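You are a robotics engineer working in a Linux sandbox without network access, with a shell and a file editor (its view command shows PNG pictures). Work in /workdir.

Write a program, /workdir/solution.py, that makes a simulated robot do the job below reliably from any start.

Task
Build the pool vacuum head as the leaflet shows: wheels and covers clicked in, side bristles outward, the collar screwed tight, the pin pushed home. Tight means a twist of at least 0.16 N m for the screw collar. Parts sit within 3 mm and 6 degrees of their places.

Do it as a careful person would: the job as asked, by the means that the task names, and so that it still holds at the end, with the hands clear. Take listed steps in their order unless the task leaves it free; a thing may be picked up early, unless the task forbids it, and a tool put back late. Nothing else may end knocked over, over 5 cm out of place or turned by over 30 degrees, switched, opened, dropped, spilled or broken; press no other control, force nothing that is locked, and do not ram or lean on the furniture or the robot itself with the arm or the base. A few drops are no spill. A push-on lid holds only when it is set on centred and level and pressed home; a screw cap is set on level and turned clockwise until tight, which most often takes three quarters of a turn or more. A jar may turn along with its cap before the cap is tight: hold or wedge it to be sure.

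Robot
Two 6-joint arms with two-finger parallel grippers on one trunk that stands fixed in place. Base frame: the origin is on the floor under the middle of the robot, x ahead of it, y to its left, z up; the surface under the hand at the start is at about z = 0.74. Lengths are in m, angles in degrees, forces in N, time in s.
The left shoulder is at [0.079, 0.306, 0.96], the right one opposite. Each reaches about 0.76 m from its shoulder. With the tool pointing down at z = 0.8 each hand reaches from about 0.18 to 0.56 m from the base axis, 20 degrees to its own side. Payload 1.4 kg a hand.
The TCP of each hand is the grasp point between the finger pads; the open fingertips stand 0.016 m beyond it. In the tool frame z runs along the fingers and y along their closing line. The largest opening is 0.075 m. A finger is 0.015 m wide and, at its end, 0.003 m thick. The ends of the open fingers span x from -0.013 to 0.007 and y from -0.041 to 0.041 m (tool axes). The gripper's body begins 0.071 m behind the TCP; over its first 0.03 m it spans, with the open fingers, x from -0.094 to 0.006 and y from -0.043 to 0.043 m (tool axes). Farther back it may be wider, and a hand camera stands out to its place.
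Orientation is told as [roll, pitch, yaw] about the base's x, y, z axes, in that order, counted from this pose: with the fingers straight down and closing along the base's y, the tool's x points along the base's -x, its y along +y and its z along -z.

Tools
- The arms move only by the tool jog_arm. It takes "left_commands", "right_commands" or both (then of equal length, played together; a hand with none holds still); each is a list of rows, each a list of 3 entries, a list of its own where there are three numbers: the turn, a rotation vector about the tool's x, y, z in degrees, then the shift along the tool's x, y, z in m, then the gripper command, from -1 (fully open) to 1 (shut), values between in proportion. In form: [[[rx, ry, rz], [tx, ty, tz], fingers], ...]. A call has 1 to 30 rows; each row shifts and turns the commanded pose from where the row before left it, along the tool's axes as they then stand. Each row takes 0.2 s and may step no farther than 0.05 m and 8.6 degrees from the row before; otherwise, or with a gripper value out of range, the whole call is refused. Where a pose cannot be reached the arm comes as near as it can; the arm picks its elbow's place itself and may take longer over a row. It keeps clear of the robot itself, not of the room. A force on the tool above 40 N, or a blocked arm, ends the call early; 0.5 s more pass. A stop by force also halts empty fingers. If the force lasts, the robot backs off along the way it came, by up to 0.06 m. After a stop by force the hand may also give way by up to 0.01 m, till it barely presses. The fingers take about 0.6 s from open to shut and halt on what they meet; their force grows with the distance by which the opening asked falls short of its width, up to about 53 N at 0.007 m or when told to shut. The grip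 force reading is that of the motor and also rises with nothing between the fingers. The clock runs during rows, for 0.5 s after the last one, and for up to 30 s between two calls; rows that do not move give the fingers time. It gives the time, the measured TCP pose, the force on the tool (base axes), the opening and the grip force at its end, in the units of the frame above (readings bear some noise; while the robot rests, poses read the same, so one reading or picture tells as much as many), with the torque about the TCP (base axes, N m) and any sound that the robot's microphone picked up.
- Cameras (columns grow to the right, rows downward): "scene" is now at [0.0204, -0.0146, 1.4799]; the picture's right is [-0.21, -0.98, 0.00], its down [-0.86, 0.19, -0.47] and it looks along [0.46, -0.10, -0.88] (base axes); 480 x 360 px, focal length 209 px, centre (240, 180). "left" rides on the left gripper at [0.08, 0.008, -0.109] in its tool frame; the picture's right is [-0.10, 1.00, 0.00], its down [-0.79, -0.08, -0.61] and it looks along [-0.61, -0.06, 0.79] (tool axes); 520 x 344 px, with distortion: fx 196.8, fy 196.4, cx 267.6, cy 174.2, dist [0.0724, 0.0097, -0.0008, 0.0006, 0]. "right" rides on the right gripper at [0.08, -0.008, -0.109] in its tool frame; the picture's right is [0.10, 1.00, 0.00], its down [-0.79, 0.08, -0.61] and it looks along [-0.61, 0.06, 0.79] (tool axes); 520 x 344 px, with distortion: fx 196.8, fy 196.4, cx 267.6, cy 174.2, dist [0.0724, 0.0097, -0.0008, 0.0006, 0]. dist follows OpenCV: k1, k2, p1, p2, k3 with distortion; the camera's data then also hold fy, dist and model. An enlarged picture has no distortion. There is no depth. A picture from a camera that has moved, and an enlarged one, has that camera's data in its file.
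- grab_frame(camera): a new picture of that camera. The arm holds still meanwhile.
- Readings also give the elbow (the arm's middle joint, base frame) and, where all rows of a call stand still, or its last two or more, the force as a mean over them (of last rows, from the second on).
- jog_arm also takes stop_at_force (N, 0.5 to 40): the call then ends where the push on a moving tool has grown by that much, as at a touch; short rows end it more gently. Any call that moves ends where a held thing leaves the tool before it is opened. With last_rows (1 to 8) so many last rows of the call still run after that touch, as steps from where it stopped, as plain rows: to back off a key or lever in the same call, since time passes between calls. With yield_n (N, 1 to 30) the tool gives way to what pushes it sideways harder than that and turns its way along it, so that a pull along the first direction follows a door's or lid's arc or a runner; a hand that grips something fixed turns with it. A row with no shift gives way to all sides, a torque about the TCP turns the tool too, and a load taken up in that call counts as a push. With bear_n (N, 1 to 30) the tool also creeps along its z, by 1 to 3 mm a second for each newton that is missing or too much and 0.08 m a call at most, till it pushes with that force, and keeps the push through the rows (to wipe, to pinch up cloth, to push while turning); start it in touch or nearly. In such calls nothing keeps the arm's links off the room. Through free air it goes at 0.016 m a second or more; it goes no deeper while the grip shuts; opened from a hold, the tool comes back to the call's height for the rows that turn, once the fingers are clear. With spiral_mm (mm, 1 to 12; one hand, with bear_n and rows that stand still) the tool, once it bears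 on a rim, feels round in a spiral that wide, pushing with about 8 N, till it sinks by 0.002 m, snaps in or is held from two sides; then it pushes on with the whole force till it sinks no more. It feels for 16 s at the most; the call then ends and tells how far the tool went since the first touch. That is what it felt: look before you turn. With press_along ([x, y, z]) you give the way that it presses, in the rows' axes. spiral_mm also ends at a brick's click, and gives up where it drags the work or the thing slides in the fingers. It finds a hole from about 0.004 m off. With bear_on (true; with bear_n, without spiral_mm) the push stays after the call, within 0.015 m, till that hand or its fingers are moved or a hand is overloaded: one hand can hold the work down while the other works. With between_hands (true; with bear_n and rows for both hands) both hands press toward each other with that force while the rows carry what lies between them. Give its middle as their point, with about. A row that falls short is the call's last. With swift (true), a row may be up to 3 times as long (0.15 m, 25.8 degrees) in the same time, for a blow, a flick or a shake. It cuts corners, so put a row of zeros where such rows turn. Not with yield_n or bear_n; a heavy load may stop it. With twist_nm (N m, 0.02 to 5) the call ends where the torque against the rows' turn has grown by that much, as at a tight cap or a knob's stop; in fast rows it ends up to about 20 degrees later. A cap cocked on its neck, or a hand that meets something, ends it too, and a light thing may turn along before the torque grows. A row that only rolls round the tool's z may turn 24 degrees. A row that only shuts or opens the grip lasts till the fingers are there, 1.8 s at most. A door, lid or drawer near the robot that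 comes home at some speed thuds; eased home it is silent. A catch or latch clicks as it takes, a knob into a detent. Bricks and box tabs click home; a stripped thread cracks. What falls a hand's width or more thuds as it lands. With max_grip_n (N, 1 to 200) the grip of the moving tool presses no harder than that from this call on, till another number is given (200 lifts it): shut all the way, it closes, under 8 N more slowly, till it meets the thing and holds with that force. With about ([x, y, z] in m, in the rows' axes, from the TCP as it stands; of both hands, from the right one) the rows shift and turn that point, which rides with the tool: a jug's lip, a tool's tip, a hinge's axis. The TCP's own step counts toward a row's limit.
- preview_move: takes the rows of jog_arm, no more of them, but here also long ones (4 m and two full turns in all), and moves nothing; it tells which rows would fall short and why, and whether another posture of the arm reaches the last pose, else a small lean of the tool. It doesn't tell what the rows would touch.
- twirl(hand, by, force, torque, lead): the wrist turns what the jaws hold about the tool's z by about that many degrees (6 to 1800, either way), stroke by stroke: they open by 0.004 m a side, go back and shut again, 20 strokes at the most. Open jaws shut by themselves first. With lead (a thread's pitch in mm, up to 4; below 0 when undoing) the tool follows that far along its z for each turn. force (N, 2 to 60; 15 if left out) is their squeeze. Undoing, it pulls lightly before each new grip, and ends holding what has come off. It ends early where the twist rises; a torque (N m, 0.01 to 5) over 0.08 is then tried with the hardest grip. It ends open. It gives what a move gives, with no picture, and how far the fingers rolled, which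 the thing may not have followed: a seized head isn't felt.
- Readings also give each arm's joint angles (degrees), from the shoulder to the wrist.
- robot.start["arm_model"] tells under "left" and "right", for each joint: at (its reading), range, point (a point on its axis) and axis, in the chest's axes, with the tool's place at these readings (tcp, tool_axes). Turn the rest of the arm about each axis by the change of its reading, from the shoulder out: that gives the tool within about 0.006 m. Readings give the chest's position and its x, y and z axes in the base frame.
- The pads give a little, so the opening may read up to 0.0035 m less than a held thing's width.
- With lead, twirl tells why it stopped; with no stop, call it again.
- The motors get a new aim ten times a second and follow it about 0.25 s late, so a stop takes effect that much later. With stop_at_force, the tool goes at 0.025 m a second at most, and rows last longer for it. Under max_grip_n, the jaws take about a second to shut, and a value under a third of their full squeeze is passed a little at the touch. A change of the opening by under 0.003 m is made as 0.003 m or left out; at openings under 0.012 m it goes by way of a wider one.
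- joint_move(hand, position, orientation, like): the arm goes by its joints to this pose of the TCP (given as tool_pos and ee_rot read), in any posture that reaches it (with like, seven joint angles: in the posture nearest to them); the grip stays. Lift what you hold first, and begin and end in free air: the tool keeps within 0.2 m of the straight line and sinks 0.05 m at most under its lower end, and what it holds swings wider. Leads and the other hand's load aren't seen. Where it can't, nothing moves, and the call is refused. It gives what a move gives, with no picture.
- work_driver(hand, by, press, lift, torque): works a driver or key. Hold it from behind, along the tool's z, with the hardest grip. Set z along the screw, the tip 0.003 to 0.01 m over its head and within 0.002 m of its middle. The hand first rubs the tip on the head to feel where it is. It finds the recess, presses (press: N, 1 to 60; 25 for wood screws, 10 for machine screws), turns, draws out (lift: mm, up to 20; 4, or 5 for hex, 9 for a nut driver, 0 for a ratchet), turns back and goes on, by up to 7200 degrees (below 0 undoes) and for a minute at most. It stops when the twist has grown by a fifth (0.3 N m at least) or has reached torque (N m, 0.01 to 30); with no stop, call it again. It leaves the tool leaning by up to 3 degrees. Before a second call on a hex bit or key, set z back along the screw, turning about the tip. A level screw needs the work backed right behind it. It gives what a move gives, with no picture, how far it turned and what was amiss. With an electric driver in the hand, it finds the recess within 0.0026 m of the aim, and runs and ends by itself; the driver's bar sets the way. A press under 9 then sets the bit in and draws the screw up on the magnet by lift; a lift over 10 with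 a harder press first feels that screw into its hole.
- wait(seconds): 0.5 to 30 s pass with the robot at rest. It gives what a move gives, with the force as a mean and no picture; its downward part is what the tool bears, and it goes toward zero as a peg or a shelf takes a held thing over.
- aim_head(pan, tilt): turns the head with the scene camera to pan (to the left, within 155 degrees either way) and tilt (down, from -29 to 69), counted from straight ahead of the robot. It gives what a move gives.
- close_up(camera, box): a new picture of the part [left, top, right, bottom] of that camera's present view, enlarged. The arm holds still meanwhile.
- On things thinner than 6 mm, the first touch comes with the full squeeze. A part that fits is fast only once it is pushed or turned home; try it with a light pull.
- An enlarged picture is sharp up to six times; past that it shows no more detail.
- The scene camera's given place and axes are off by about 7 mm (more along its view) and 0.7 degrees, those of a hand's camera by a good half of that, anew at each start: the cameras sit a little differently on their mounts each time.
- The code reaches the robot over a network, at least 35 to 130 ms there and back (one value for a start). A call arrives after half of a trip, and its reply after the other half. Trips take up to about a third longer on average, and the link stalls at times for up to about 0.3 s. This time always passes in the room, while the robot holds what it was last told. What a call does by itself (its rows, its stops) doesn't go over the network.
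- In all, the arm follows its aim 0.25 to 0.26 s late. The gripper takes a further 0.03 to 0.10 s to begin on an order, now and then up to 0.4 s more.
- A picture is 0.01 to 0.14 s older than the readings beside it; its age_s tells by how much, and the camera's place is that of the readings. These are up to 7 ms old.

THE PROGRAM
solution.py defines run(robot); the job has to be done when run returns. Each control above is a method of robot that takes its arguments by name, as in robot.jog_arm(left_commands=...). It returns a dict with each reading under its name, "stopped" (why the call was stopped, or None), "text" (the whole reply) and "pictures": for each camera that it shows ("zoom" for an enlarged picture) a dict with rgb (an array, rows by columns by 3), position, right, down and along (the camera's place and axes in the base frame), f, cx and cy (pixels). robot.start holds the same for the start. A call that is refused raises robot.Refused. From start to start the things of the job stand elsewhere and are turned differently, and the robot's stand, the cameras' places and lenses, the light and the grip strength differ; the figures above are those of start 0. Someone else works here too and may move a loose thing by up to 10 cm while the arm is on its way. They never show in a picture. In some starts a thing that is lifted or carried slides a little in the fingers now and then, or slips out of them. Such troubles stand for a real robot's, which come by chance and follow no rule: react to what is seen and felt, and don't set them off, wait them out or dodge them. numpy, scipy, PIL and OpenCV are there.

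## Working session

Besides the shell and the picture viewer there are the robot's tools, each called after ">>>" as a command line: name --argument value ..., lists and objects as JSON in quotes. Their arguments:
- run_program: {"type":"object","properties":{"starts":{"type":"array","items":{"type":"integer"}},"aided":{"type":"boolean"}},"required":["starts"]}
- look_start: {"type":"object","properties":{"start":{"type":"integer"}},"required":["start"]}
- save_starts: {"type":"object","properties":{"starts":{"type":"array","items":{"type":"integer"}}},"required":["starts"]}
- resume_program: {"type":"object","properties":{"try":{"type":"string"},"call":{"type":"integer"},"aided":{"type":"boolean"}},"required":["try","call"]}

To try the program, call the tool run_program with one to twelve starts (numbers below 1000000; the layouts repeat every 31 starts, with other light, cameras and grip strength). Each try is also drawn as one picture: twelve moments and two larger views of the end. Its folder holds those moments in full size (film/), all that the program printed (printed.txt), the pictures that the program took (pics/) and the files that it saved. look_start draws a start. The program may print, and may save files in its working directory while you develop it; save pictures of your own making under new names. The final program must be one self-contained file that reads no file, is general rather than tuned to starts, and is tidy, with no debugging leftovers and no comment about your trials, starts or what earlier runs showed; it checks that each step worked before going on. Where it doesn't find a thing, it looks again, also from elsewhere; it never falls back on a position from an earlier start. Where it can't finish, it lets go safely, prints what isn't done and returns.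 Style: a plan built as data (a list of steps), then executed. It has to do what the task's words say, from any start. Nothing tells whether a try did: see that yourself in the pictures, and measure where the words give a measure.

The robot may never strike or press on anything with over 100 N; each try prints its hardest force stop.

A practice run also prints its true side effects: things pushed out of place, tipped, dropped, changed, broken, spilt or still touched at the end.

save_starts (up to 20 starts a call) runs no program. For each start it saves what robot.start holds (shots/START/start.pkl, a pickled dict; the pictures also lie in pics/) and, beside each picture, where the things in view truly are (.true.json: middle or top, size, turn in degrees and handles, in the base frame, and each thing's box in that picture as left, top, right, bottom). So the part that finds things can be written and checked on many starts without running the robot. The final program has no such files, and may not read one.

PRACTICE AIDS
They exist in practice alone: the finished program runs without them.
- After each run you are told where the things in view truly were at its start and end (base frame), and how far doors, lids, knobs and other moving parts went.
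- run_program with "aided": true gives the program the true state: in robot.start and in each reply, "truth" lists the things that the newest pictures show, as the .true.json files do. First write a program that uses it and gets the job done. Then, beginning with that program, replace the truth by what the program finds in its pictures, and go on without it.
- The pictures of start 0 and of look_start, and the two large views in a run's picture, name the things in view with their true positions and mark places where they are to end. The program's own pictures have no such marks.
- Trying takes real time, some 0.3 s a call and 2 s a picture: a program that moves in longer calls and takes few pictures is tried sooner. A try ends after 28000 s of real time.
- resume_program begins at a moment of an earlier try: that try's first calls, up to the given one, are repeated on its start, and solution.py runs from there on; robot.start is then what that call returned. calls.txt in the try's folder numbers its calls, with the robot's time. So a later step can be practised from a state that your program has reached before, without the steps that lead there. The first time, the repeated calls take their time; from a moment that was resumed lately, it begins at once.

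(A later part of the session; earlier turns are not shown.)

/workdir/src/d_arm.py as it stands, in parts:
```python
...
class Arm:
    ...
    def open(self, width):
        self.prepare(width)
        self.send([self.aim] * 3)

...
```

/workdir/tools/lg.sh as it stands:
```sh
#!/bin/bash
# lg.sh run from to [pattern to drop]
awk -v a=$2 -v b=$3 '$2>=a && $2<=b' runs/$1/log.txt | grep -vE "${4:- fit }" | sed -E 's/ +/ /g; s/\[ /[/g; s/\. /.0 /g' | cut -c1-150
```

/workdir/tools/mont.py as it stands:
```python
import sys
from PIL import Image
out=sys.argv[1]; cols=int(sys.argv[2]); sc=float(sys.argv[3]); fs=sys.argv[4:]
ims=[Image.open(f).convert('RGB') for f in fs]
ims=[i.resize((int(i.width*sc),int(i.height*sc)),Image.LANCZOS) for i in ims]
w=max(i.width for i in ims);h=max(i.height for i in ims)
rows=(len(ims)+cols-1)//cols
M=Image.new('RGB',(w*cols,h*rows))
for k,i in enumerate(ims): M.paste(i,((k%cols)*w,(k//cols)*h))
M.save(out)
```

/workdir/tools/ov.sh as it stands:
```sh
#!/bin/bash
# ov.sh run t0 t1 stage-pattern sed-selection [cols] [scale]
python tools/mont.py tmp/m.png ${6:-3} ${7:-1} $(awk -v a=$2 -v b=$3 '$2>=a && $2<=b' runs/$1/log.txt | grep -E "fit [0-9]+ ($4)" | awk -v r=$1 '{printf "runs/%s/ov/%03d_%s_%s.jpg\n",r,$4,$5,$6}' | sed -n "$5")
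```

>>> run_program --starts '[78,69,71,63,70,66]'

```text
start 78: the program ran to its end; ended at 1773 s after 1270 calls; force stops 0; side effects: none; picture: runs/020_start78/film.png
truly, at the start (base frame, m): vacuum head deck middle [0.381, 0.106, 0.771], turned -90.0 degrees; ballast weight middle [0.548, 0.512, 0.748], turned -25.0 degrees; ballast weight middle [0.365, 0.644, 0.748], turned 86.0 degrees; ballast weight middle [0.362, 0.481, 0.748], turned 2.0 degrees; ballast weight middle [0.584, 0.338, 0.748], turned 40.0 degrees; side brush middle [0.602, -0.203, 0.752], turned -39.0 degrees; side brush middle [0.578, -0.37, 0.752], turned 136.0 degrees; slip ring middle [0.536, 0.226, 0.756], turned -90.0 degrees; hose swivel middle [0.499, 0.149, 0.769], turned -92.0 degrees; pole fork middle [0.556, -0.092, 0.802], turned -103.0 degrees; fork pin middle [0.686, -0.23, 0.748], turned 131.0 degrees; vacuum wheel middle [0.467, 0.439, 0.76], turned 97.0 degrees; weight cover middle [0.453, -0.213, 0.748], turned 174.0 degrees; vacuum wheel middle [0.604, 0.582, 0.76], turned 154.0 degrees; weight cover middle [0.313, -0.171, 0.748], turned 142.0 degrees; vacuum wheel middle [0.247, 0.501, 0.76], turned -51.0 degrees
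truly, at the end (base frame, m): vacuum head deck middle [0.38, 0.108, 0.771], turned -90.0 degrees; ballast weight middle [0.344, 0.186, 0.764], turned -90.0 degrees; ballast weight middle [0.416, 0.031, 0.764], turned -89.0 degrees; ballast weight middle [0.344, 0.031, 0.764], turned -89.0 degrees; ballast weight middle [0.415, 0.186, 0.764], turned -90.0 degrees; side brush middle [0.602, -0.203, 0.752], turned -39.0 degrees; side brush middle [0.578, -0.37, 0.752], turned 136.0 degrees; slip ring middle [0.536, 0.226, 0.756], turned -90.0 degrees; hose swivel middle [0.499, 0.149, 0.769], turned -92.0 degrees; pole fork middle [0.434, 0.109, 0.818], turned -90.0 degrees; fork pin middle [0.434, 0.1, 0.79], turned -90.0 degrees; vacuum wheel middle [0.467, 0.439, 0.76], turned 97.0 degrees; weight cover middle [0.453, -0.213, 0.748], turned 174.0 degrees; vacuum wheel middle [0.604, 0.582, 0.76], turned 154.0 degrees; weight cover middle [0.313, -0.171, 0.748], turned 142.0 degrees; vacuum wheel middle [0.247, 0.501, 0.76], turned -51.0 degrees

start 69: the program ran to its end; ended at 1147 s after 822 calls; force stops 0; side effects: none; picture: runs/020_start69/film.png
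truly, at the start (base frame, m): vacuum head deck middle [0.416, 0.0, 0.771], turned -90.0 degrees; ballast weight middle [0.356, 0.492, 0.748], turned -22.0 degrees; ballast weight middle [0.332, 0.403, 0.748], turned 109.0 degrees; ballast weight middle [0.598, 0.339, 0.748], turned -48.0 degrees; ballast weight middle [0.653, 0.263, 0.748], turned -147.0 degrees; side brush middle [0.37, -0.452, 0.752], turned 48.0 degrees; side brush middle [0.347, -0.243, 0.752], turned -125.0 degrees; slip ring middle [0.566, 0.139, 0.756], turned -86.0 degrees; hose swivel middle [0.606, -0.254, 0.769], turned -130.0 degrees; pole fork middle [0.553, -0.184, 0.802], turned -96.0 degrees; vacuum wheel middle [0.425, 0.328, 0.757], turned -104.0 degrees; weight cover middle [0.394, -0.368, 0.748], turned -76.0 degrees; vacuum wheel middle [0.511, 0.194, 0.76], turned 154.0 degrees; weight cover middle [0.575, -0.336, 0.748], turned 56.0 degrees; vacuum wheel middle [0.474, 0.445, 0.76], turned 79.0 degrees; weight cover middle [0.5, -0.42, 0.748], turned 29.0 degrees
truly, at the end (base frame, m): vacuum head deck middle [0.415, 0.001, 0.771], turned -90.0 degrees; ballast weight middle [0.38, -0.075, 0.764], turned -90.0 degrees; ballast weight middle [0.379, 0.079, 0.764], turned -89.0 degrees; ballast weight middle [0.451, -0.075, 0.764], turned -90.0 degrees; ballast weight middle [0.645, 0.273, 0.755], turned 149.0 degrees; side brush middle [0.37, -0.452, 0.752], turned 48.0 degrees; side brush middle [0.347, -0.243, 0.752], turned -125.0 degrees; slip ring middle [0.566, 0.139, 0.756], turned -86.0 degrees; hose swivel middle [0.606, -0.254, 0.769], turned -130.0 degrees; pole fork middle [0.469, 0.002, 0.818], turned -90.0 degrees; fork pin middle [0.469, -0.007, 0.79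], turned -90.0 degrees; vacuum wheel middle [0.425, 0.328, 0.757], turned -104.0 degrees; weight cover middle [0.394, -0.368, 0.748], turned -76.0 degrees; vacuum wheel middle [0.511, 0.194, 0.76], turned 154.0 degrees; weight cover middle [0.575, -0.336, 0.748], turned 56.0 degrees; vacuum wheel middle [0.474, 0.445, 0.76], turned 79.0 degrees
FAILED fit the weight no. 4 Lost('no weight is in sight')

start 71: the program ran to its end; ended at 1759 s after 1153 calls; force stops 0; side effects: none; picture: runs/020_start71/film.png
truly, at the start (base frame, m): vacuum head deck middle [0.381, 0.035, 0.771], turned -90.0 degrees; ballast weight middle [0.246, 0.447, 0.748], turned -12.0 degrees; ballast weight middle [0.377, 0.479, 0.748], turned -139.0 degrees; ballast weight middle [0.64, 0.457, 0.748], turned -1.0 degrees; ballast weight middle [0.425, 0.57, 0.748], turned -1.0 degrees; side brush middle [0.27, -0.208, 0.752], turned 61.0 degrees; side brush middle [0.632, -0.26, 0.752], turned -157.0 degrees; slip ring middle [0.525, 0.17, 0.756], turned -73.0 degrees; hose swivel middle [0.516, -0.244, 0.769], turned -175.0 degrees; pole fork middle [0.534, -0.156, 0.802], turned -92.0 degrees; fork pin middle [0.547, -0.348, 0.748], turned -45.0 degrees; vacuum wheel middle [0.254, 0.234, 0.76], turned -126.0 degrees; weight cover middle [0.371, -0.332, 0.748], turned 17.0 degrees; vacuum wheel middle [0.576, 0.259, 0.76], turned -154.0 degrees; weight cover middle [0.468, -0.356, 0.748], turned 51.0 degrees; vacuum wheel middle [0.542, 0.407, 0.76], turned -106.0 degrees
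truly, at the end (base frame, m): vacuum head deck middle [0.38, 0.035, 0.771], turned -90.0 degrees; ballast weight middle [0.344, 0.113, 0.764], turned -90.0 degrees; ballast weight middle [0.344, -0.041, 0.764], turned 90.0 degrees; ballast weight middle [0.416, 0.113, 0.764], turned -90.0 degrees; ballast weight middle [0.416, -0.041, 0.764], turned -90.0 degrees; side brush middle [0.27, -0.208, 0.752], turned 61.0 degrees; side brush middle [0.632, -0.26, 0.752], turned -157.0 degrees; slip ring middle [0.525, 0.17, 0.756], turned -73.0 degrees; hose swivel middle [0.516, -0.244, 0.769], turned -175.0 degrees; pole fork middle [0.434, 0.036, 0.818], turned -90.0 degrees; fork pin middle [0.435, 0.027, 0.79], turned -90.0 degrees; vacuum wheel middle [0.254, 0.234, 0.76], turned -126.0 degrees; weight cover middle [0.371, -0.332, 0.748], turned 17.0 degrees; vacuum wheel middle [0.576, 0.259, 0.76], turned -154.0 degrees; weight cover middle [0.468, -0.356, 0.748], turned 51.0 degrees; vacuum wheel middle [0.542, 0.407, 0.76], turned -106.0 degrees

start 63: the program ran to its end; ended at 1704 s after 1157 calls; force stops 0; side effects: none; picture: runs/020_start63/film.png
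truly, at the start (base frame, m): vacuum head deck middle [0.381, -0.106, 0.771], turned -90.0 degrees; ballast weight middle [0.278, 0.285, 0.748], turned -24.0 degrees; ballast weight middle [0.387, 0.45, 0.748], turned -81.0 degrees; ballast weight middle [0.335, 0.357, 0.748], turned -68.0 degrees; ballast weight middle [0.626, 0.396, 0.748], turned -109.0 degrees; side brush middle [0.3, -0.452, 0.752], turned -93.0 degrees; side brush middle [0.479, -0.367, 0.752], turned 149.0 degrees; slip ring middle [0.525, 0.025, 0.756], turned -108.0 degrees; hose swivel middle [0.549, -0.109, 0.769], turned -87.0 degrees; pole fork middle [0.561, -0.296, 0.802], turned -109.0 degrees; fork pin middle [0.569, -0.375, 0.748], turned 80.0 degrees; vacuum wheel middle [0.307, 0.095, 0.76], turned 167.0 degrees; weight cover middle [0.269, -0.364, 0.748], turned 57.0 degrees; vacuum wheel middle [0.254, 0.2, 0.76], turned 100.0 degrees; weight cover middle [0.264, -0.571, 0.748], turned 134.0 degrees; vacuum wheel middle [0.591, 0.152, 0.76], turned -34.0 degrees
truly, at the end (base frame, m): vacuum head deck middle [0.38, -0.105, 0.771], turned -90.0 degrees; ballast weight middle [0.344, -0.027, 0.764], turned -90.0 degrees; ballast weight middle [0.344, -0.182, 0.764], turned 90.0 degrees; ballast weight middle [0.416, -0.027, 0.764], turned 90.0 degrees; ballast weight middle [0.416, -0.181, 0.764], turned 90.0 degrees; side brush middle [0.3, -0.452, 0.752], turned -93.0 degrees; side brush middle [0.235, -0.078, 0.752], turned -150.0 degrees; slip ring middle [0.525, 0.025, 0.756], turned -108.0 degrees; hose swivel middle [0.549, -0.109, 0.769], turned -87.0 degrees; pole fork middle [0.435, -0.105, 0.818], turned -90.0 degrees; fork pin middle [0.435, -0.113, 0.79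], turned -90.0 degrees; vacuum wheel middle [0.307, 0.096, 0.76], turned 167.0 degrees; weight cover middle [0.269, -0.364, 0.748], turned 57.0 degrees; vacuum wheel middle [0.254, 0.2, 0.76], turned 100.0 degrees; weight cover middle [0.264, -0.571, 0.748], turned 134.0 degrees; vacuum wheel middle [0.591, 0.152, 0.76], turned -34.0 degrees

start 70: the program ran to its end; ended at 1808 s after 1314 calls; force stops 0; side effects: none; picture: runs/020_start70/film.png
truly, at the start (base frame, m): vacuum head deck middle [0.416, 0.0, 0.771], turned -90.0 degrees; ballast weight middle [0.331, 0.54, 0.748], turned 53.0 degrees; ballast weight middle [0.714, 0.326, 0.748], turned 0.0 degrees; ballast weight middle [0.591, 0.376, 0.748], turned 160.0 degrees; ballast weight middle [0.532, 0.501, 0.748], turned 172.0 degrees; side brush middle [0.513, -0.444, 0.752], turned 178.0 degrees; side brush middle [0.392, -0.309, 0.752], turned -64.0 degrees; slip ring middle [0.577, 0.137, 0.756], turned -108.0 degrees; hose swivel middle [0.581, 0.024, 0.769], turned -61.0 degrees; pole fork middle [0.562, -0.195, 0.802], turned -83.0 degrees; fork pin middle [0.491, -0.238, 0.748], turned 139.0 degrees; vacuum wheel middle [0.484, 0.389, 0.76], turned -96.0 degrees; weight cover middle [0.307, -0.208, 0.748], turned -68.0 degrees; vacuum wheel middle [0.362, 0.45, 0.76], turned -121.0 degrees; weight cover middle [0.617, -0.298, 0.748], turned 102.0 degrees; vacuum wheel middle [0.632, 0.248, 0.76], turned -153.0 degrees
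truly, at the end (base frame, m): vacuum head deck middle [0.417, 0.004, 0.771], turned -90.0 degrees; ballast weight middle [0.381, -0.073, 0.764], turned -89.0 degrees; ballast weight middle [0.452, 0.082, 0.764], turned -89.0 degrees; ballast weight middle [0.379, 0.081, 0.764], turned 90.0 degrees; ballast weight middle [0.453, -0.073, 0.764], turned 90.0 degrees; side brush middle [0.513, -0.444, 0.752], turned 178.0 degrees; side brush middle [0.392, -0.309, 0.752], turned -64.0 degrees; slip ring middle [0.577, 0.137, 0.756], turned -108.0 degrees; hose swivel middle [0.581, 0.024, 0.769], turned -61.0 degrees; pole fork middle [0.456, 0.071, 0.787], turned 69.0 degrees; fork pin middle [0.471, -0.002, 0.789], turned -88.0 degrees; vacuum wheel middle [0.484, 0.389, 0.76], turned -96.0 degrees; weight cover middle [0.307, -0.208, 0.748], turned -68.0 degrees; vacuum wheel middle [0.362, 0.45, 0.76], turned -121.0 degrees; weight cover middle [0.617, -0.298, 0.748], turned 102.0 degrees; vacuum wheel middle [0.701, 0.265, 0.757], turned -141.0 degrees

start 66: the program ran to its end; ended at 1603 s after 1102 calls; force stops 0; side effects: none; picture: runs/020_start66/film.png
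truly, at the start (base frame, m): vacuum head deck middle [0.452, -0.035, 0.771], turned -90.0 degrees; ballast weight middle [0.399, 0.461, 0.748], turned -92.0 degrees; ballast weight middle [0.33, 0.289, 0.748], turned -152.0 degrees; ballast weight middle [0.324, 0.167, 0.748], turned -17.0 degrees; ballast weight middle [0.351, 0.38, 0.748], turned 21.0 degrees; side brush middle [0.68, -0.354, 0.752], turned -11.0 degrees; side brush middle [0.482, -0.381, 0.752], turned 147.0 degrees; slip ring middle [0.606, 0.099, 0.756], turned -108.0 degrees; hose swivel middle [0.628, 0.007, 0.769], turned -58.0 degrees; pole fork middle [0.585, -0.216, 0.802], turned -61.0 degrees; fork pin middle [0.549, -0.292, 0.748], turned 163.0 degrees; vacuum wheel middle [0.507, 0.339, 0.76], turned -141.0 degrees; weight cover middle [0.437, -0.462, 0.748], turned -88.0 degrees; vacuum wheel middle [0.581, 0.36, 0.76], turned 54.0 degrees; weight cover middle [0.545, -0.457, 0.748], turned 39.0 degrees; vacuum wheel middle [0.674, 0.283, 0.76], turned 51.0 degrees
truly, at the end (base frame, m): vacuum head deck middle [0.45, -0.036, 0.771], turned -90.0 degrees; ballast weight middle [0.414, 0.041, 0.764], turned 90.0 degrees; ballast weight middle [0.486, 0.041, 0.764], turned 90.0 degrees; ballast weight middle [0.485, -0.114, 0.764], turned -90.0 degrees; ballast weight middle [0.413, -0.113, 0.764], turned -90.0 degrees; side brush middle [0.68, -0.354, 0.752], turned -11.0 degrees; side brush middle [0.482, -0.381, 0.752], turned 147.0 degrees; slip ring middle [0.606, 0.099, 0.756], turned -108.0 degrees; hose swivel middle [0.628, 0.007, 0.769], turned -58.0 degrees; pole fork middle [0.504, -0.036, 0.818], turned -90.0 degrees; fork pin middle [0.505, -0.045, 0.79], turned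 -90.0 degrees; vacuum wheel middle [0.507, 0.339, 0.76], turned -141.0 degrees; weight cover middle [0.437, -0.462, 0.748], turned -88.0 degrees; vacuum wheel middle [0.581, 0.36, 0.76], turned 54.0 degrees; weight cover middle [0.545, -0.457, 0.748], turned 39.0 degrees; vacuum wheel middle [0.674, 0.283, 0.76], turned 51.0 degrees
```

```bash
cd /workdir; for s in 78 69 71 63 70 66; do echo == $s; grep -E "RESULT|TROUBLE|SEATED (fork|pin)|squeeze (30|at)|STOPPED|HEARD|pull" runs/020_start$s/log.txt | sed -E 's/ +/ /g; s/\[ /[/g; s/RESULT //; s/Seating//' | cut -c1-110; done
```

```text
== 78
 491 768 fork  [44, 15, 15, 15, 15, 15, 15] 15.7 [-0.3 -0.1] deck [-1.2 -0.5 0.1]
 572 863 fork Fork [44, 15, 15, 15, 15, 15, 15] 9.1 [-2.9 0.4] deck [-0.6 -0.2 -0.1]
 621 925 fork  [44, 15] -0.4 [0.9 1. ] deck [1.3 -0.7 -0.1]
 683 1000 fork Fork [44, 15, 15, 15] -0.0 [0.6 0.4] deck [-0.7 0.7 0.1]
 789 1123 fork  [44, 15, 15, 15, 15, 15, 15] 15.7 [2. 1.] deck [0.1 0.5 0. ]
 844 1188 fork Fork [44, 15, 15, 15] -0.1 [0.4 -0.1] deck [-0.1 -0.5 -0. ]
 986 1364 SEATED fork 0.42 0.44 [-0.1 -0.2 -0.3 0.5 -0.7 0.3] [-0.8 -1. 0.4] 
 992 1375 pull right [679.8 -228.6 746.8] [684.9 -221.2 767.1] [-59.6 -36.7 -0. ] [4.5 72.1 48.4 28.9 89.9 87.
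1062 1486 pin 2 [21.4 14.7] deck [-1.6 0.5 -0. ]
1086 1517 pin 1 [25.2 14.4] deck [-0.3 -0.4 -0.3]
1126 1569 pin 1 [20.5 10.9] deck [-0.8 -0.5 -0.1]
1151 1601 pin 1 [23.7 14. ] deck [-0.9 -0.3 -0.2]
1184 1643 pin 1 [20.1 13.6] deck [-0.8 -0.5 -0.1]
1220 1689 pin 1 [21.8 13.5] deck [-1.1 -0.2 -0.1]
1251 1728 SEATED pin 0.48 0.59 [-0.1 -16.7 -0.1 0.1 1.4 -0. ] [-0.3 -14.1 -2.5] 
1262 1748 squeeze at [0.1 -0.3 -1. 0.2 0.2 -0.1] [2.7 2.8 -0.2]
1265 1758 squeeze 30 w 53.8 30.3
== 69
 230 383 TROUBLE Trouble('there is no place within reach for it')
 231 386 TROUBLE Trouble('there is no place within reach for it')
 232 386 HEARD thud
 232 388 STOPPED stopped in row 8 (left hand): the held thing left the tool; the commanded pose is now the mea
 233 389 TROUBLE Halted('stopped in row 8 (left hand): the held thing left the tool; the commanded pose is now
 235 391 TROUBLE Halted('left hand out of reach, approached as far as the arm can')
 237 394 TROUBLE Lost('no weight is in sight')
 297 477 fork  [44, 15] -0.5 [-0.4 -0.5] deck [0.6 -0.9 -0.1]
 354 549 fork Fork [44, 44, 15] -0.6 [0.4 0.2] deck [-1.2 0.5 0.1]
 391 593 fork  [44, 15] -0.5 [-0.4 -0. ] deck [-0.2 0.7 0. ]
 426 638 fork Fork [44, 15] -0.3 [-0.2 0.2] deck [-0.4 0.2 0.1]
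 457 674 fork  [44, 15] -0.4 [-0.5 -0.2] deck [0.2 -0.1 -0.1]
 521 750 fork Fork [44, 15, 15, 15, 15] -0.1 [-0.2 -0.1] deck [-0.5 -0. -0. ]
 603 853 SEATED fork 0.50 0.51 [0.3 -0.2 -0.4 -0.1 0.6 0.5] [0.5 -0.1 -0.5] 
 656 924 pin 2 [18.6 12.5] deck [-1.5 2.2 0.2]
 685 960 pin 1 [21. 11.2] deck [-0.1 0.5 -0.2]
 705 985 pin 1 [21.6 11.7] deck [-0.9 1. 0. ]
 725 1008 pin 1 [19.2 11.2] deck [-0.5 0.8 -0.1]
 749 1038 pin 1 [23.9 11.2] deck [-0.3 0.9 0. ]
 773 1067 pin 1 [19.3 10.8] deck [-0.4 0.4 -0.1]
 804 1104 SEATED pin 0.55 0.59 [-0.2 -12.6 -0.2 -1.8 0.4 -1. ] [-0.2 -10.7 -1.4] 
 814 1122 squeeze at [-0.5 0.7 0.1 0.1 -0. 0. ] [-0.7 -1.2 -0.9]
 817 1132 squeeze 30 w 53.6 25.7
== 71
 355 650 TROUBLE Lost('the fork is not where it was')
 484 838 fork  [44, 15, 15, 15] -0.3 [-1. -0.7] deck [-0.6 -1.1 -0.3]
 524 891 fork Fork [44, 15] -0.8 [0.3 0. ] deck [-1.4 1.1 0.2]
 591 979 fork  [44, 44, 15] -0.7 [-0.2 -0.4] deck [0.6 -0.4 -0.1]
 649 1053 fork Fork [44, 44, 44, 15] -0.9 [0.6 0.4] deck [-0.5 0.1 -0. ]
 759 1195 fork  [44, 44, 44, 44, 44, 15] -0.6 [0.2 -0.1] deck [0.8 -0.4 -0.1]
 825 1284 fork Fork [44, 44, 15] -0.9 [0.6 0.2] deck [-0.3 0.1 0.1]
 898 1378 SEATED fork 0.51 0.52 [0. -0.3 -0.6 0.3 -0.5 -0.2] [-0.3 -0.6 -0.2] 
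 968 1490 pin 1 [21.7 12.4] deck [-0.5 0.7 0.1]
 990 1519 pin 1 [20.2 13. ] deck [-0.9 0.4 0.1]
1016 1554 pin 1 [23.6 12.4] deck [-0.7 -0.1 -0. ]
1047 1596 pin 1 [21. 13.4] deck [-0.5 -0.2 -0.1]
1072 1630 pin 1 [20.4 12.6] deck [-0.7 0.4 -0. ]
1100 1668 pin 1 [20.2 12.5] deck [-1.2 0.9 -0. ]
1133 1710 SEATED pin 0.53 0.58 [-0.5 -17.9 -0.2 1.1 -0.9 -0.5] [-0.6 -15.5 -2.6] 
1145 1732 squeeze at [0.5 -0.3 -1.1 -0. 0.3 -0.1] [1.8 1. -1.5]
1148 1743 squeeze 30 w 53.8 25.6
== 63
 412 703 fork  [44, 15, 15] -0.0 [-0.5 0.1] deck [0.9 0.2 0.2]
 484 788 fork Fork [44, 44, 15, 15, 15, 15, 15] 13.5 [-1.9 0.1] deck [-0.9 0.6 0.1]
 539 858 fork  [44, 15] -0.8 [0.3 0.4] deck [0.8 -0.5 -0.1]
 614 951 fork Fork [44, 44, 15, 15, 15] -0.5 [0.4 0.5] deck [-0.1 0.2 0. ]
 739 1105 fork  [44, 44, 44, 44, 44, 44, 44] 44.1 [0.1 -1.3] deck [0.7 0. -0. ]
 820 1199 fork Fork [44, 44, 15, 15, 15, 15, 15] 13.7 [-1.4 0. ] deck [-1.1 -0.3 -0. ]
 874 1265 SEATED fork 0.49 0.49 [0.3 -0.1 -0.9 -0.2 0.2 0. ] [0.5 0.1 -1.3] 
 880 1279 pull right [574.5 -355.5 744.3] [583. -363.4 766.2] [-59.9 36.2 -0. ] [-12.1 54.5 78.1 29.5 88.9 83.
 973 1446 pin 1 [18.6 11.4] deck [-0.5 0.2 -0.1]
 998 1478 pin 1 [21.2 13.1] deck [-1.1 0.4 -0.1]
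1032 1522 pin 1 [22.8 14.1] deck [-0.5 0.2 -0.2]
1062 1561 pin 1 [19.3 12.3] deck [-1.2 0.8 -0.1]
1084 1589 pin 1 [20.7 12.3] deck [-0.8 0.7 -0. ]
1109 1622 pin 1 [22.1 13.3] deck [-0.4 -0.8 -0.2]
1139 1660 SEATED pin 0.46 0.47 [-0.4 -16.6 0. 1.4 2.9 -0.5] [-0.4 -18.4 1.5] 
1149 1679 squeeze at [-0.1 0.1 0.5 0. 0.3 0.1] [-1.2 0.5 -0.3]
1152 1689 squeeze 30 w 53.6 27.2
== 70
 364 595 fork  [44, 15, 15] -0.3 [-0. -0.] deck [-0. -1. -0.3]
 454 706 fork Fork [44, 15, 15, 15, 15, 15, 15] 13.4 [-3.4 -0.1] deck [-0.8 0.7 0.2]
 515 786 fork  [44, 15] -0.2 [-0.3 -0.5] deck [-0.1 0.6 0.1]
 556 840 fork Fork [44, 15] -0.3 [-0. 0.1] deck [0. -0.5 -0.1]
 641 946 fork  [44, 44, 15, 15] -0.5 [-0.5 -0.1] deck [0. 0.3 0.1]
 703 1026 fork Fork [44, 44, 15] -0.1 [-0.2 -0.1] deck [0.3 -0.1 -0.1]
 755 1088 SEATED fork 0.49 0.49 [-0.1 0.2 -0.7 0. 0.3 -0.6] [-0.1 0.1 -0.9] 
 809 1168 pin 1 [21.2 12.8] deck [-1.1 0.9 0.1]
 829 1192 pin 1 [21.7 13.4] deck [-0.8 1.2 -0.1]
 867 1241 pin 1 [19.4 15.5] deck [-0.4 0.5 -0.1]
 926 1314 pin 3 [18.5 13.4] deck [-0.3 0.7 -0.1]
 951 1346 pin 1 [23.3 10.1] deck [0.4 0.2 -0.1]
1016 1423 pin 3 [] deck [0.5 -0.6 -0.2]
1118 1540 TROUBLE Trouble('the pin does not go in')
1147 1578 pin 1 [20. 11.9] deck [-0.1 -0.8 -0. ]
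1175 1614 pin 1 [19.9 11. ] deck [1.1 -1.4 -0.1]
1200 1646 pin 1 [19.8 11.4] deck [0.3 -0.5 -0.1]
1219 1670 pin 1 [17.7 10.1] deck [-0.3 -0.2 0.1]
1241 1697 pin 1 [18.6 11.6] deck [0.4 -1. -0.1]
1271 1735 pin 1 [25.1 24.9] deck [-0.1 2.9 0.3]
1296 1764 SEATED pin 0.61 0.67 [-1. -16.3 -0.2 -2.4 -1.4 -2.9] [-1. -15.4 -0.9] 
1306 1783 squeeze at [0.2 0. -0.7 0. 0.1 -0.2] [-1.2 -0.4 0.1]
1309 1793 squeeze 30 w 52.9 26.7
== 66
 127 260 TROUBLE Trouble('the fingers did not shut on the weight as they should')
 223 386 TROUBLE Trouble('the weight does not go in')
 446 721 fork  [44, 15, 15] -0.3 [0.2 -0. ] deck [0.4 0.5 -0. ]
 531 830 fork Fork [44, 15, 15, 15, 15, 15, 15] 7.6 [-3.4 0.3] deck [-1. 0.6 0. ]
 641 974 fork  [44, 15, 15, 15, 15, 15] -0.7 [0.1 0.6] deck [1. -1. -0.1]
 694 1042 fork Fork [44, 15, 15] -0.1 [-0.2 0.3] deck [-0.7 0.5 0.1]
 738 1098 fork  [44, 15] -0.1 [0.2 0.5] deck [0.2 -0.5 -0. ]
 818 1196 fork Fork [44, 44, 15, 15, 15, 15, 15] 13.5 [-0.2 1.4] deck [-0.4 0.8 0. ]
 879 1275 SEATED fork 0.47 0.50 [-0.1 -0.2 -0.6 0.2 0.3 0.4] [-0.7 -0.9 -0.2] 
 912 1326 pin 1 [19.3 13.8] deck [-1. 1.2 0.1]
 935 1357 pin 1 [21.7 9.9] deck [-0.2 -0.2 -0.1]
 961 1391 pin 1 [20.3 13.5] deck [-1.4 2.2 0.2]
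 988 1428 pin 1 [20.9 11.7] deck [-0.4 -0.2 -0. ]
1018 1469 pin 1 [19.9 11.3] deck [0.1 0.3 -0.1]
1051 1514 pin 1 [20.6 13.1] deck [-0.3 0.6 -0.1]
1084 1558 SEATED pin 0.50 0.55 [0.1 -13.5 -0.1 -1.9 1.8 1.6] [0.3 -11.7 -1.2] 
1094 1577 squeeze at [0.9 -1.3 0.3 0.1 -0.1 -0.3] [-1.6 -1.7 -0.7]
1097 1587 squeeze 30 w 53.8 25.8
```

```bash
cd /workdir && tools/lg.sh 020_start78 640 768 " fit |trim|INSIST" | cut -d' ' -f3- | head -48; echo; tools/lg.sh 020_start63 951 1105 " fit |trim|INSIST" | cut -d' ' -f3- | head -40
```

```text
641 standing 19.6 [1.0 0.4] [-0.1 -0.2 0.4]
660 standing 15.6 [0.4 -0.2] [-0.4 0.2 -0.2]
662 standing 15.6 [0.5 -0.1] [-0.5 0.2 -0.2]
662 GATE 15.6 aim [0.8 0.2] BLOCKED farther -0.3
679 standing 20.8 [-0.3 0.3] [-0.4 0.3 -0.3]
698 standing 15.4 [-1.1 -0.2] [-0.8 0.4 -0.1]
701 standing 15.7 [-1.2 -0.3] [-0.8 0.3 -0.2]
701 GATE 15.6 aim [-1.2 0.2] BLOCKED farther -0.3
718 standing 19.7 [2.8 0.5] [-0.7 -0.4 0.5]
727 standing 15.5 [1.8 -0.2] [-0.9 -0.1 0.1]
730 standing 15.5 [1.9 -0.0 ] [-0.9 -0.2 0.1]
730 GATE 15.6 aim [1.6 0.0 ] BLOCKED farther -0.3
747 standing 19.1 [-0.1 0.5] [-0.5 0.0 -0.4]
765 standing 15.7 [-0.4 -0.3] [-1.0 0.1 0.3]
768 standing 15.8 [-0.4 -0.2] [-0.9 0.1 0.4]
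768 GATE 15.6 aim [-0.2 1.0 ] BLOCKED farther -0.4
768 RESULT fork Seating [44, 15, 15, 15, 15, 15, 15] 15.7 [-0.3 -0.1] deck [-1.2 -0.5 0.1]

951 standing -0.5 [0.4 0.5] [0.1 -0.3 -0.4]
951 RESULT fork ForkSeating [44, 44, 15, 15, 15] -0.5 [0.4 0.5] deck [-0.1 0.2 0.0 ]
954 TRIAL fork 4
959 standing 62.2 [1.2 0.9] [-0.1 -0.2 0.4]
962 standing 50.6 [3.1 2.0 ] [0.3 -1.0 0.5]
977 standing 51.0 [2.2 1.6] [0.3 -0.8 -0.0 ]
981 standing 43.9 [-0.1 -0.3] [-0.2 -0.0 -0.3]
984 standing 44.1 [-0.0 -0.3] [-0.2 -0.0 -0.2]
984 GATE 44 aim [0.0 0.] BLOCKED farther -0.0
992 standing 49.1 [2.1 2.0 ] [0.2 -0.6 0.0 ]
1007 standing 43.9 [-0.6 0.4] [-0.1 0.1 -0.1]
1009 standing 44.2 [-0.5 0.5] [-0.0 -0.0 -0.1]
1009 GATE 44 aim [0.0 0.6] BLOCKED farther -0.2
1021 standing 49.9 [2.2 0.6] [-0.1 -0.8 0.4]
1026 standing 43.9 [0.1 -0.7] [-0.5 -0.0 -0.6]
1029 standing 44.2 [0.1 -0.8] [-0.5 -0.0 -0.6]
1029 GATE 44 aim [0.0 -0.8] BLOCKED farther -0.3
1035 standing 51.5 [3.2 2.6] [0.2 -1.0 0.3]
1047 standing 43.9 [0.0 0.8] [-0.2 0.0 -0.2]
1050 standing 44.0 [0.1 0.9] [-0.2 -0.0 -0.2]
1050 GATE 44 aim [0.2 1.0 ] BLOCKED farther -0.3
1064 standing 48.7 [1.4 0.1] [-0.4 -0.6 0.1]
1068 standing 44.1 [-0.3 -0.7] [-0.6 -0.1 0.0 ]
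1071 standing 44.4 [-0.2 -0.8] [-0.6 -0.1 0.0 ]
1071 GATE 44 aim [-0.2 -1.0 ] BLOCKED farther -0.5
1077 standing 49.6 [2.3 2.9] [0.0 -0.5 0.2]
1082 standing 43.9 [-0.5 1.4] [-0.2 0.2 -0.2]
1085 standing 44.0 [-0.5 1.4] [-0.3 0.1 -0.3]
1085 GATE 44 aim [-0.2 1.6] BLOCKED farther -0.6
1091 standing 51.5 [2.8 -0.7] [-0.5 -1.0 0.5]
1102 standing 44.0 [-0.0 -1.4] [-0.9 0.0 -0.3]
1105 standing 44.2 [0.1 -1.3] [-0.9 -0.0 -0.4]
1105 GATE 44 aim [0.2 -1.8] BLOCKED farther -0.7
1105 RESULT fork Seating [44, 44, 44, 44, 44, 44, 44] 44.1 [0.1 -1.3] deck [0.7 0.0 -0.0 ]
```

```bash
cd /workdir && cat > dev/p5.py <<'E'
import re,glob,numpy as np
np.set_printoptions(precision=1,suppress=True,linewidth=230)
for f in sorted(glob.glob('../runs/020*/log.txt')):
    on=False; S=[]; B={44:[],15:[]}; P={44:[],15:[]}; tr=0
    for l in open(f):
        if 'STEP 19' in l: on=True
        if 'STEP 20' in l: on=False
        if not on: continue
        if 'TRIAL' in l: tr=int(l.split()[-1])
        if 'RESULT' in l: tr=6
        if 'standing' in l: S.append([float(x) for x in re.findall(r'-?\d+\.\d*',l.split('standing')[1])])
        if 'GATE' in l:
            g=int(float(l.split()[3]))
            if g==44 or tr%2==0: (B if 'BLOCKED' in l else P)[g].append(S[-1])
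    print(f[8:19])
    for g,i in((44,2),(15,1)):
        for n,X in(('block',B),('pass ',P)): print('  ',g,n,' '.join('%.1f(%.1f)'%(s[i],s[5]) for s in sorted(X[g],key=lambda s:s[i])))
E
cd dev; python p5.py
```

```text
020_start63
   44 block -1.3(-0.4) -0.8(-0.6) -0.8(0.0) -0.4(-0.4) -0.3(-0.4) -0.3(-0.2) 0.1(-0.0) 0.4(0.2) 0.5(-0.1) 0.9(-0.2) 1.4(-0.3)
   44 pass  -0.8(0.4) -0.8(-0.1) -0.7(-0.5) -0.3(-0.1) -0.0(-0.2) 0.3(-0.2)
   15 block 0.8(-0.5)
   15 pass  -0.4(-0.2) -0.2(-0.4) 0.1(-0.3)
020_start66
   44 block -0.4(0.3) 0.1(-0.3)
   44 pass  -0.8(0.4) -0.1(0.1) -0.0(0.1) 0.1(-0.0) 0.2(0.0) 0.2(0.2) 0.4(0.2)
   15 block -1.2(0.1) -0.4(0.0) 0.4(0.1) 0.7(0.1) 1.6(0.0)
   15 pass  -0.4(0.2) -0.3(0.2) -0.2(0.2) 0.0(0.1)
020_start69
   44 block -0.4(-0.0)
   44 pass  -0.6(-0.1) -0.1(0.0) -0.1(0.3) -0.0(-0.1) 0.1(0.0) 0.1(0.2) 0.3(0.1)
   15 block 0.6(-0.2)
   15 pass  -0.5(0.0) -0.3(0.1) -0.3(-0.1) -0.3(0.0)
020_start70
   44 block -0.8(-0.1) -0.2(0.2)
   44 pass  -0.7(0.0) -0.6(0.2) -0.5(-0.3) -0.4(-0.0) -0.3(-0.4) -0.1(-0.1) 0.1(0.2)
   15 block 0.5(-0.1) 0.8(0.1) 1.0(-0.2)
   15 pass  -0.7(-0.4) -0.3(-0.6) -0.3(-0.1) -0.1(0.0)
020_start71
   44 block -1.0(0.1) -0.9(0.3) -0.4(0.3) -0.3(0.3) -0.2(0.5) -0.0(0.3) -0.0(0.2) -0.0(0.4) 2.3(-0.3)
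   44 pass  -0.2(-0.1) -0.1(0.4) 0.0(0.3) -0.0(0.2) -0.0(0.5) 0.2(-0.1) 0.5(0.5)
   15 block -0.4(0.4) 1.0(0.0) 1.5(-0.0)
   15 pass  -0.2(-0.1) 0.2(0.2) 0.5(0.4) 0.5(-0.1)
020_start78
   44 block -0.1(-0.3) 0.2(-0.0)
   44 pass  -0.7(-0.2) -0.3(0.3) 0.0(0.1) 0.0(0.1) 0.4(0.2) 0.4(-0.2) 0.5(0.1)
   15 block -1.3(0.2) -1.2(-0.2) -0.6(-0.3) -0.5(0.3) -0.4(0.4) 0.1(0.1) 0.3(0.2) 0.5(-0.2) 0.5(-0.2) 0.6(-0.6) 1.0(-0.0) 1.9(0.1) 1.9(0.1) 1.9(-0.1) 3.0(-0.0)
   15 pass  0.7(0.2) 1.5(0.1)
```

```bash
cd /workdir && grep -l spiral dev/*.py runs/*/solution.py 2>/dev/null | head; tools/lg.sh 020_start70 1400 1580 " fit |trim|INSIST" | cut -d' ' -f2- | awk 'NR<14 || /held|TROUBLE|deck|GATE/' | head -40; tools/ov.sh 020_start70 1160 1800 "held" '1p;14p;30p;45p;52p;60p;70p;80p;90p;100p;120p;130p' 4 0.8
```

```text
997 1402 standing 29.0 [-1.5 -0.2] [0.3 -0.1 1.1]
999 1404 standing 29.0 [0.8 -3.9] [-1.6 0.6 -1.1]
999 1404 GATE 29 aim [0.0 0.] BLOCKED
1406 standing 36.5 [5.7 -2.5] [0.1 0.5 -0.5]
1414 standing 37.6 [6.0 0.3] [-0.3 0.3 -1.1]
1418 standing 29.4 [-0.1 0.9] [0.4 0.7 0.5]
1420 standing 29.1 [0.5 -3.4] [-2.0 0.7 -1.1]
1420 GATE 29 aim [0.0 0.] BLOCKED
1423 standing 35.6 [5.1 -3.0 ] [-0.3 0.1 -0.6]
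1423 RESULT pin 3 [] deck [0.5 -0.6 -0.2]
1427 standing 42.0 [7.0 -4.8] [-0.6 -0.3 -1.2]
1433 standing 36.1 [3.5 112.2] [0.3 -0.2 -0.5]
1437 standing 36.5 [5.6 0.4] [0.2 -0.4 -0.8]
1451 GATE 29 aim [-0.6 0.6] BLOCKED
1462 held 0.46 [0.2 0.1 -0.6 -0.3 -1.2 -0.3] w 15.2
1464 held 0.52 [-0.2 -0.2 0.7 0.0 1.3 0.1] w 15.2
1464 GATE 29 aim [1.0 -0.4] BLOCKED
1477 GATE 29 aim [-1.4 -0.6] BLOCKED
1489 GATE 29 aim [1.0 1.4] BLOCKED
1512 held 0.53 [0.1 0.2 -0.4 -0.1 -1.0 0.2] w 15.2
1512 GATE 29 aim [-1.4 1.8] BLOCKED
1527 GATE 29 aim [2.4 0.2] BLOCKED
1540 GATE 29 aim [-2.6 -0.2] passed
1540 TROUBLE Trouble('the pin does not go in')
1548 deck 0.37 [0.4 0.0 0.2 0.1 -0.3 -0.1]
1552 held 0.50 [0.9 0.1 -1.1 -0.2 -0.0 -0.2] w 15.2
1574 GATE 29 aim [0.0 0.] passed
1578 RESULT pin 1 [20.0 11.9] deck [-0.1 -0.8 -0.0 ]
```

View /workdir/tmp/m.png

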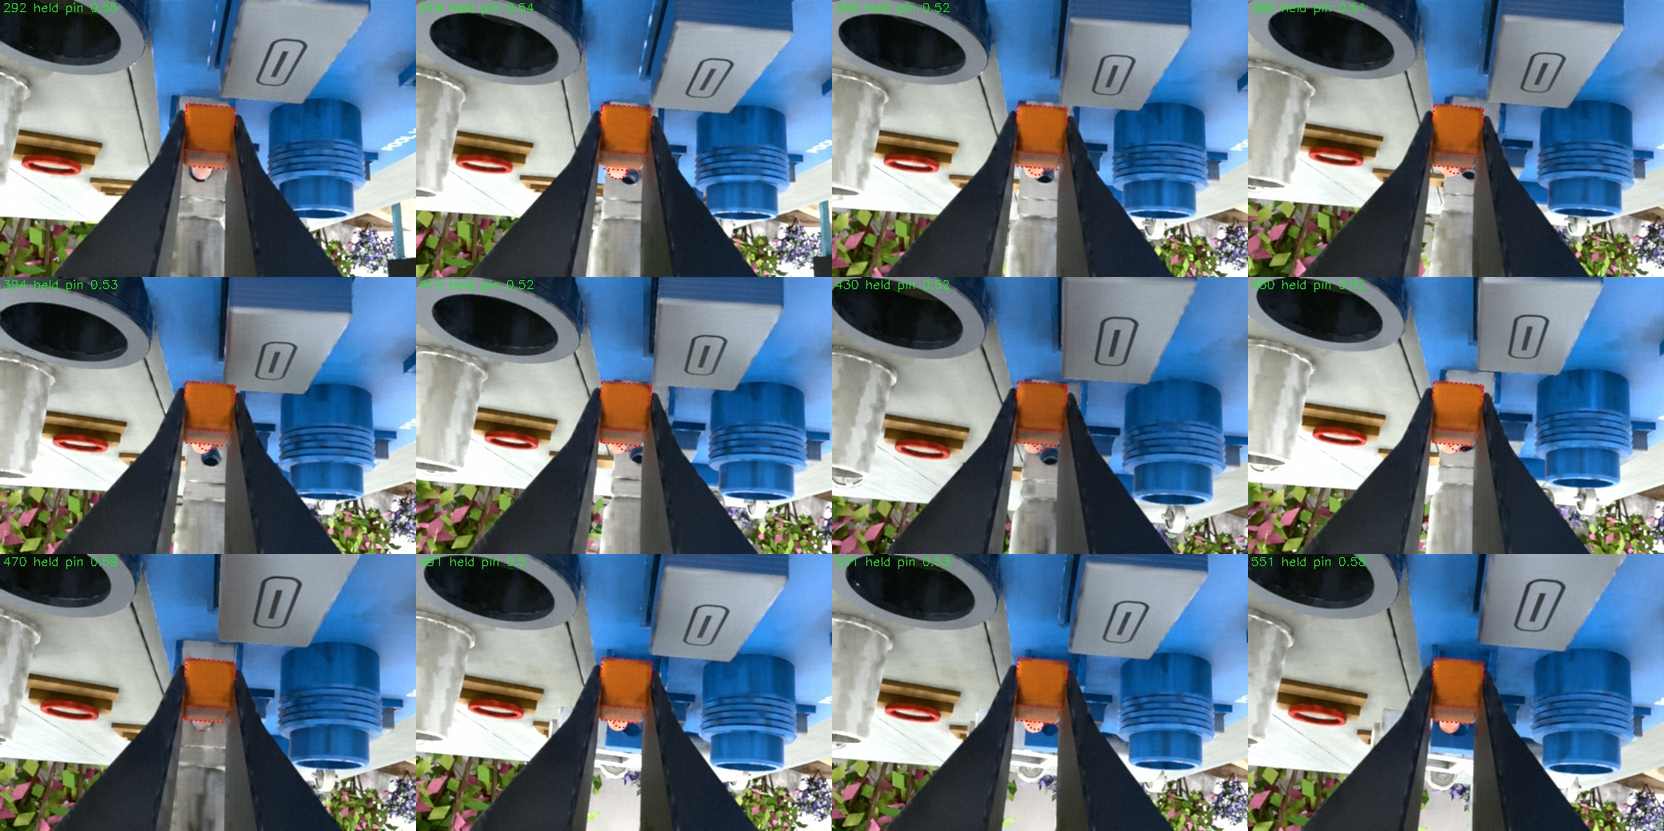

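```bash
cd /workdir && wc -l src/*.py && ls runs | tail -5 && ls dev tools
```

```text
   186 src/a_geometry.py
   280 src/b_models.py
   305 src/c_vision.py
   350 src/d_arm.py
   199 src/e_bench.py
   275 src/f_plan.py
   547 src/g_job.py
   175 src/h_steps.py
  2317 total
020_start66
020_start69
020_start70
020_start71
020_start78
dev:
base.py
draw.py
f1.py
g1.py
g10.py
g11.py
g12.py
g13.py
g14.py
g15.py
g2.py
g3.py
g4.py
g5.py
g6.py
g7.py
g8.py
g9.py
geofit.py
geofit2.py
h1.py
h10.py
h11.py
h12.py
h13.py
h2.py
h3.py
h4.py
h5.py
h6.py
h7.py
h8.py
h9.py
hooks.py
i1.py
i2.py
i3.py
i4.py
i5.py
i6.py
j1.py
j2.py
j3.py
j4.py
j5.py
j6.py
k1.py
k10.py
k2.py
k3.py
k4.py
k5.py
k6.py
k7.py
k8.py
k9.py
l1.py
l2.py
l3.py
l4.py
lib.py
lib2.py
m1.py
m2.py
main1.py
main2.py
mock.py
mockx.py
mv.py
n1.py
n2.py
n3.py
n4.py
n5.py
n6.py
n7.py
n8.py
o1.py
p1.py
p2.py
p3.py
p4.py
p5.py
parts.py
probe1.py
shapes.py
v1.py
v2.py
v3.py
v4.py
vis.py
x1.py
x17.py
x18.py
x19.py
x2.py
x20.py
x3.py
x4.py
x5.py
x6.py
x_nudge.py
x_scene.py

tools:
build.py
ed.py
lg.sh
mont.py
ov.sh
```

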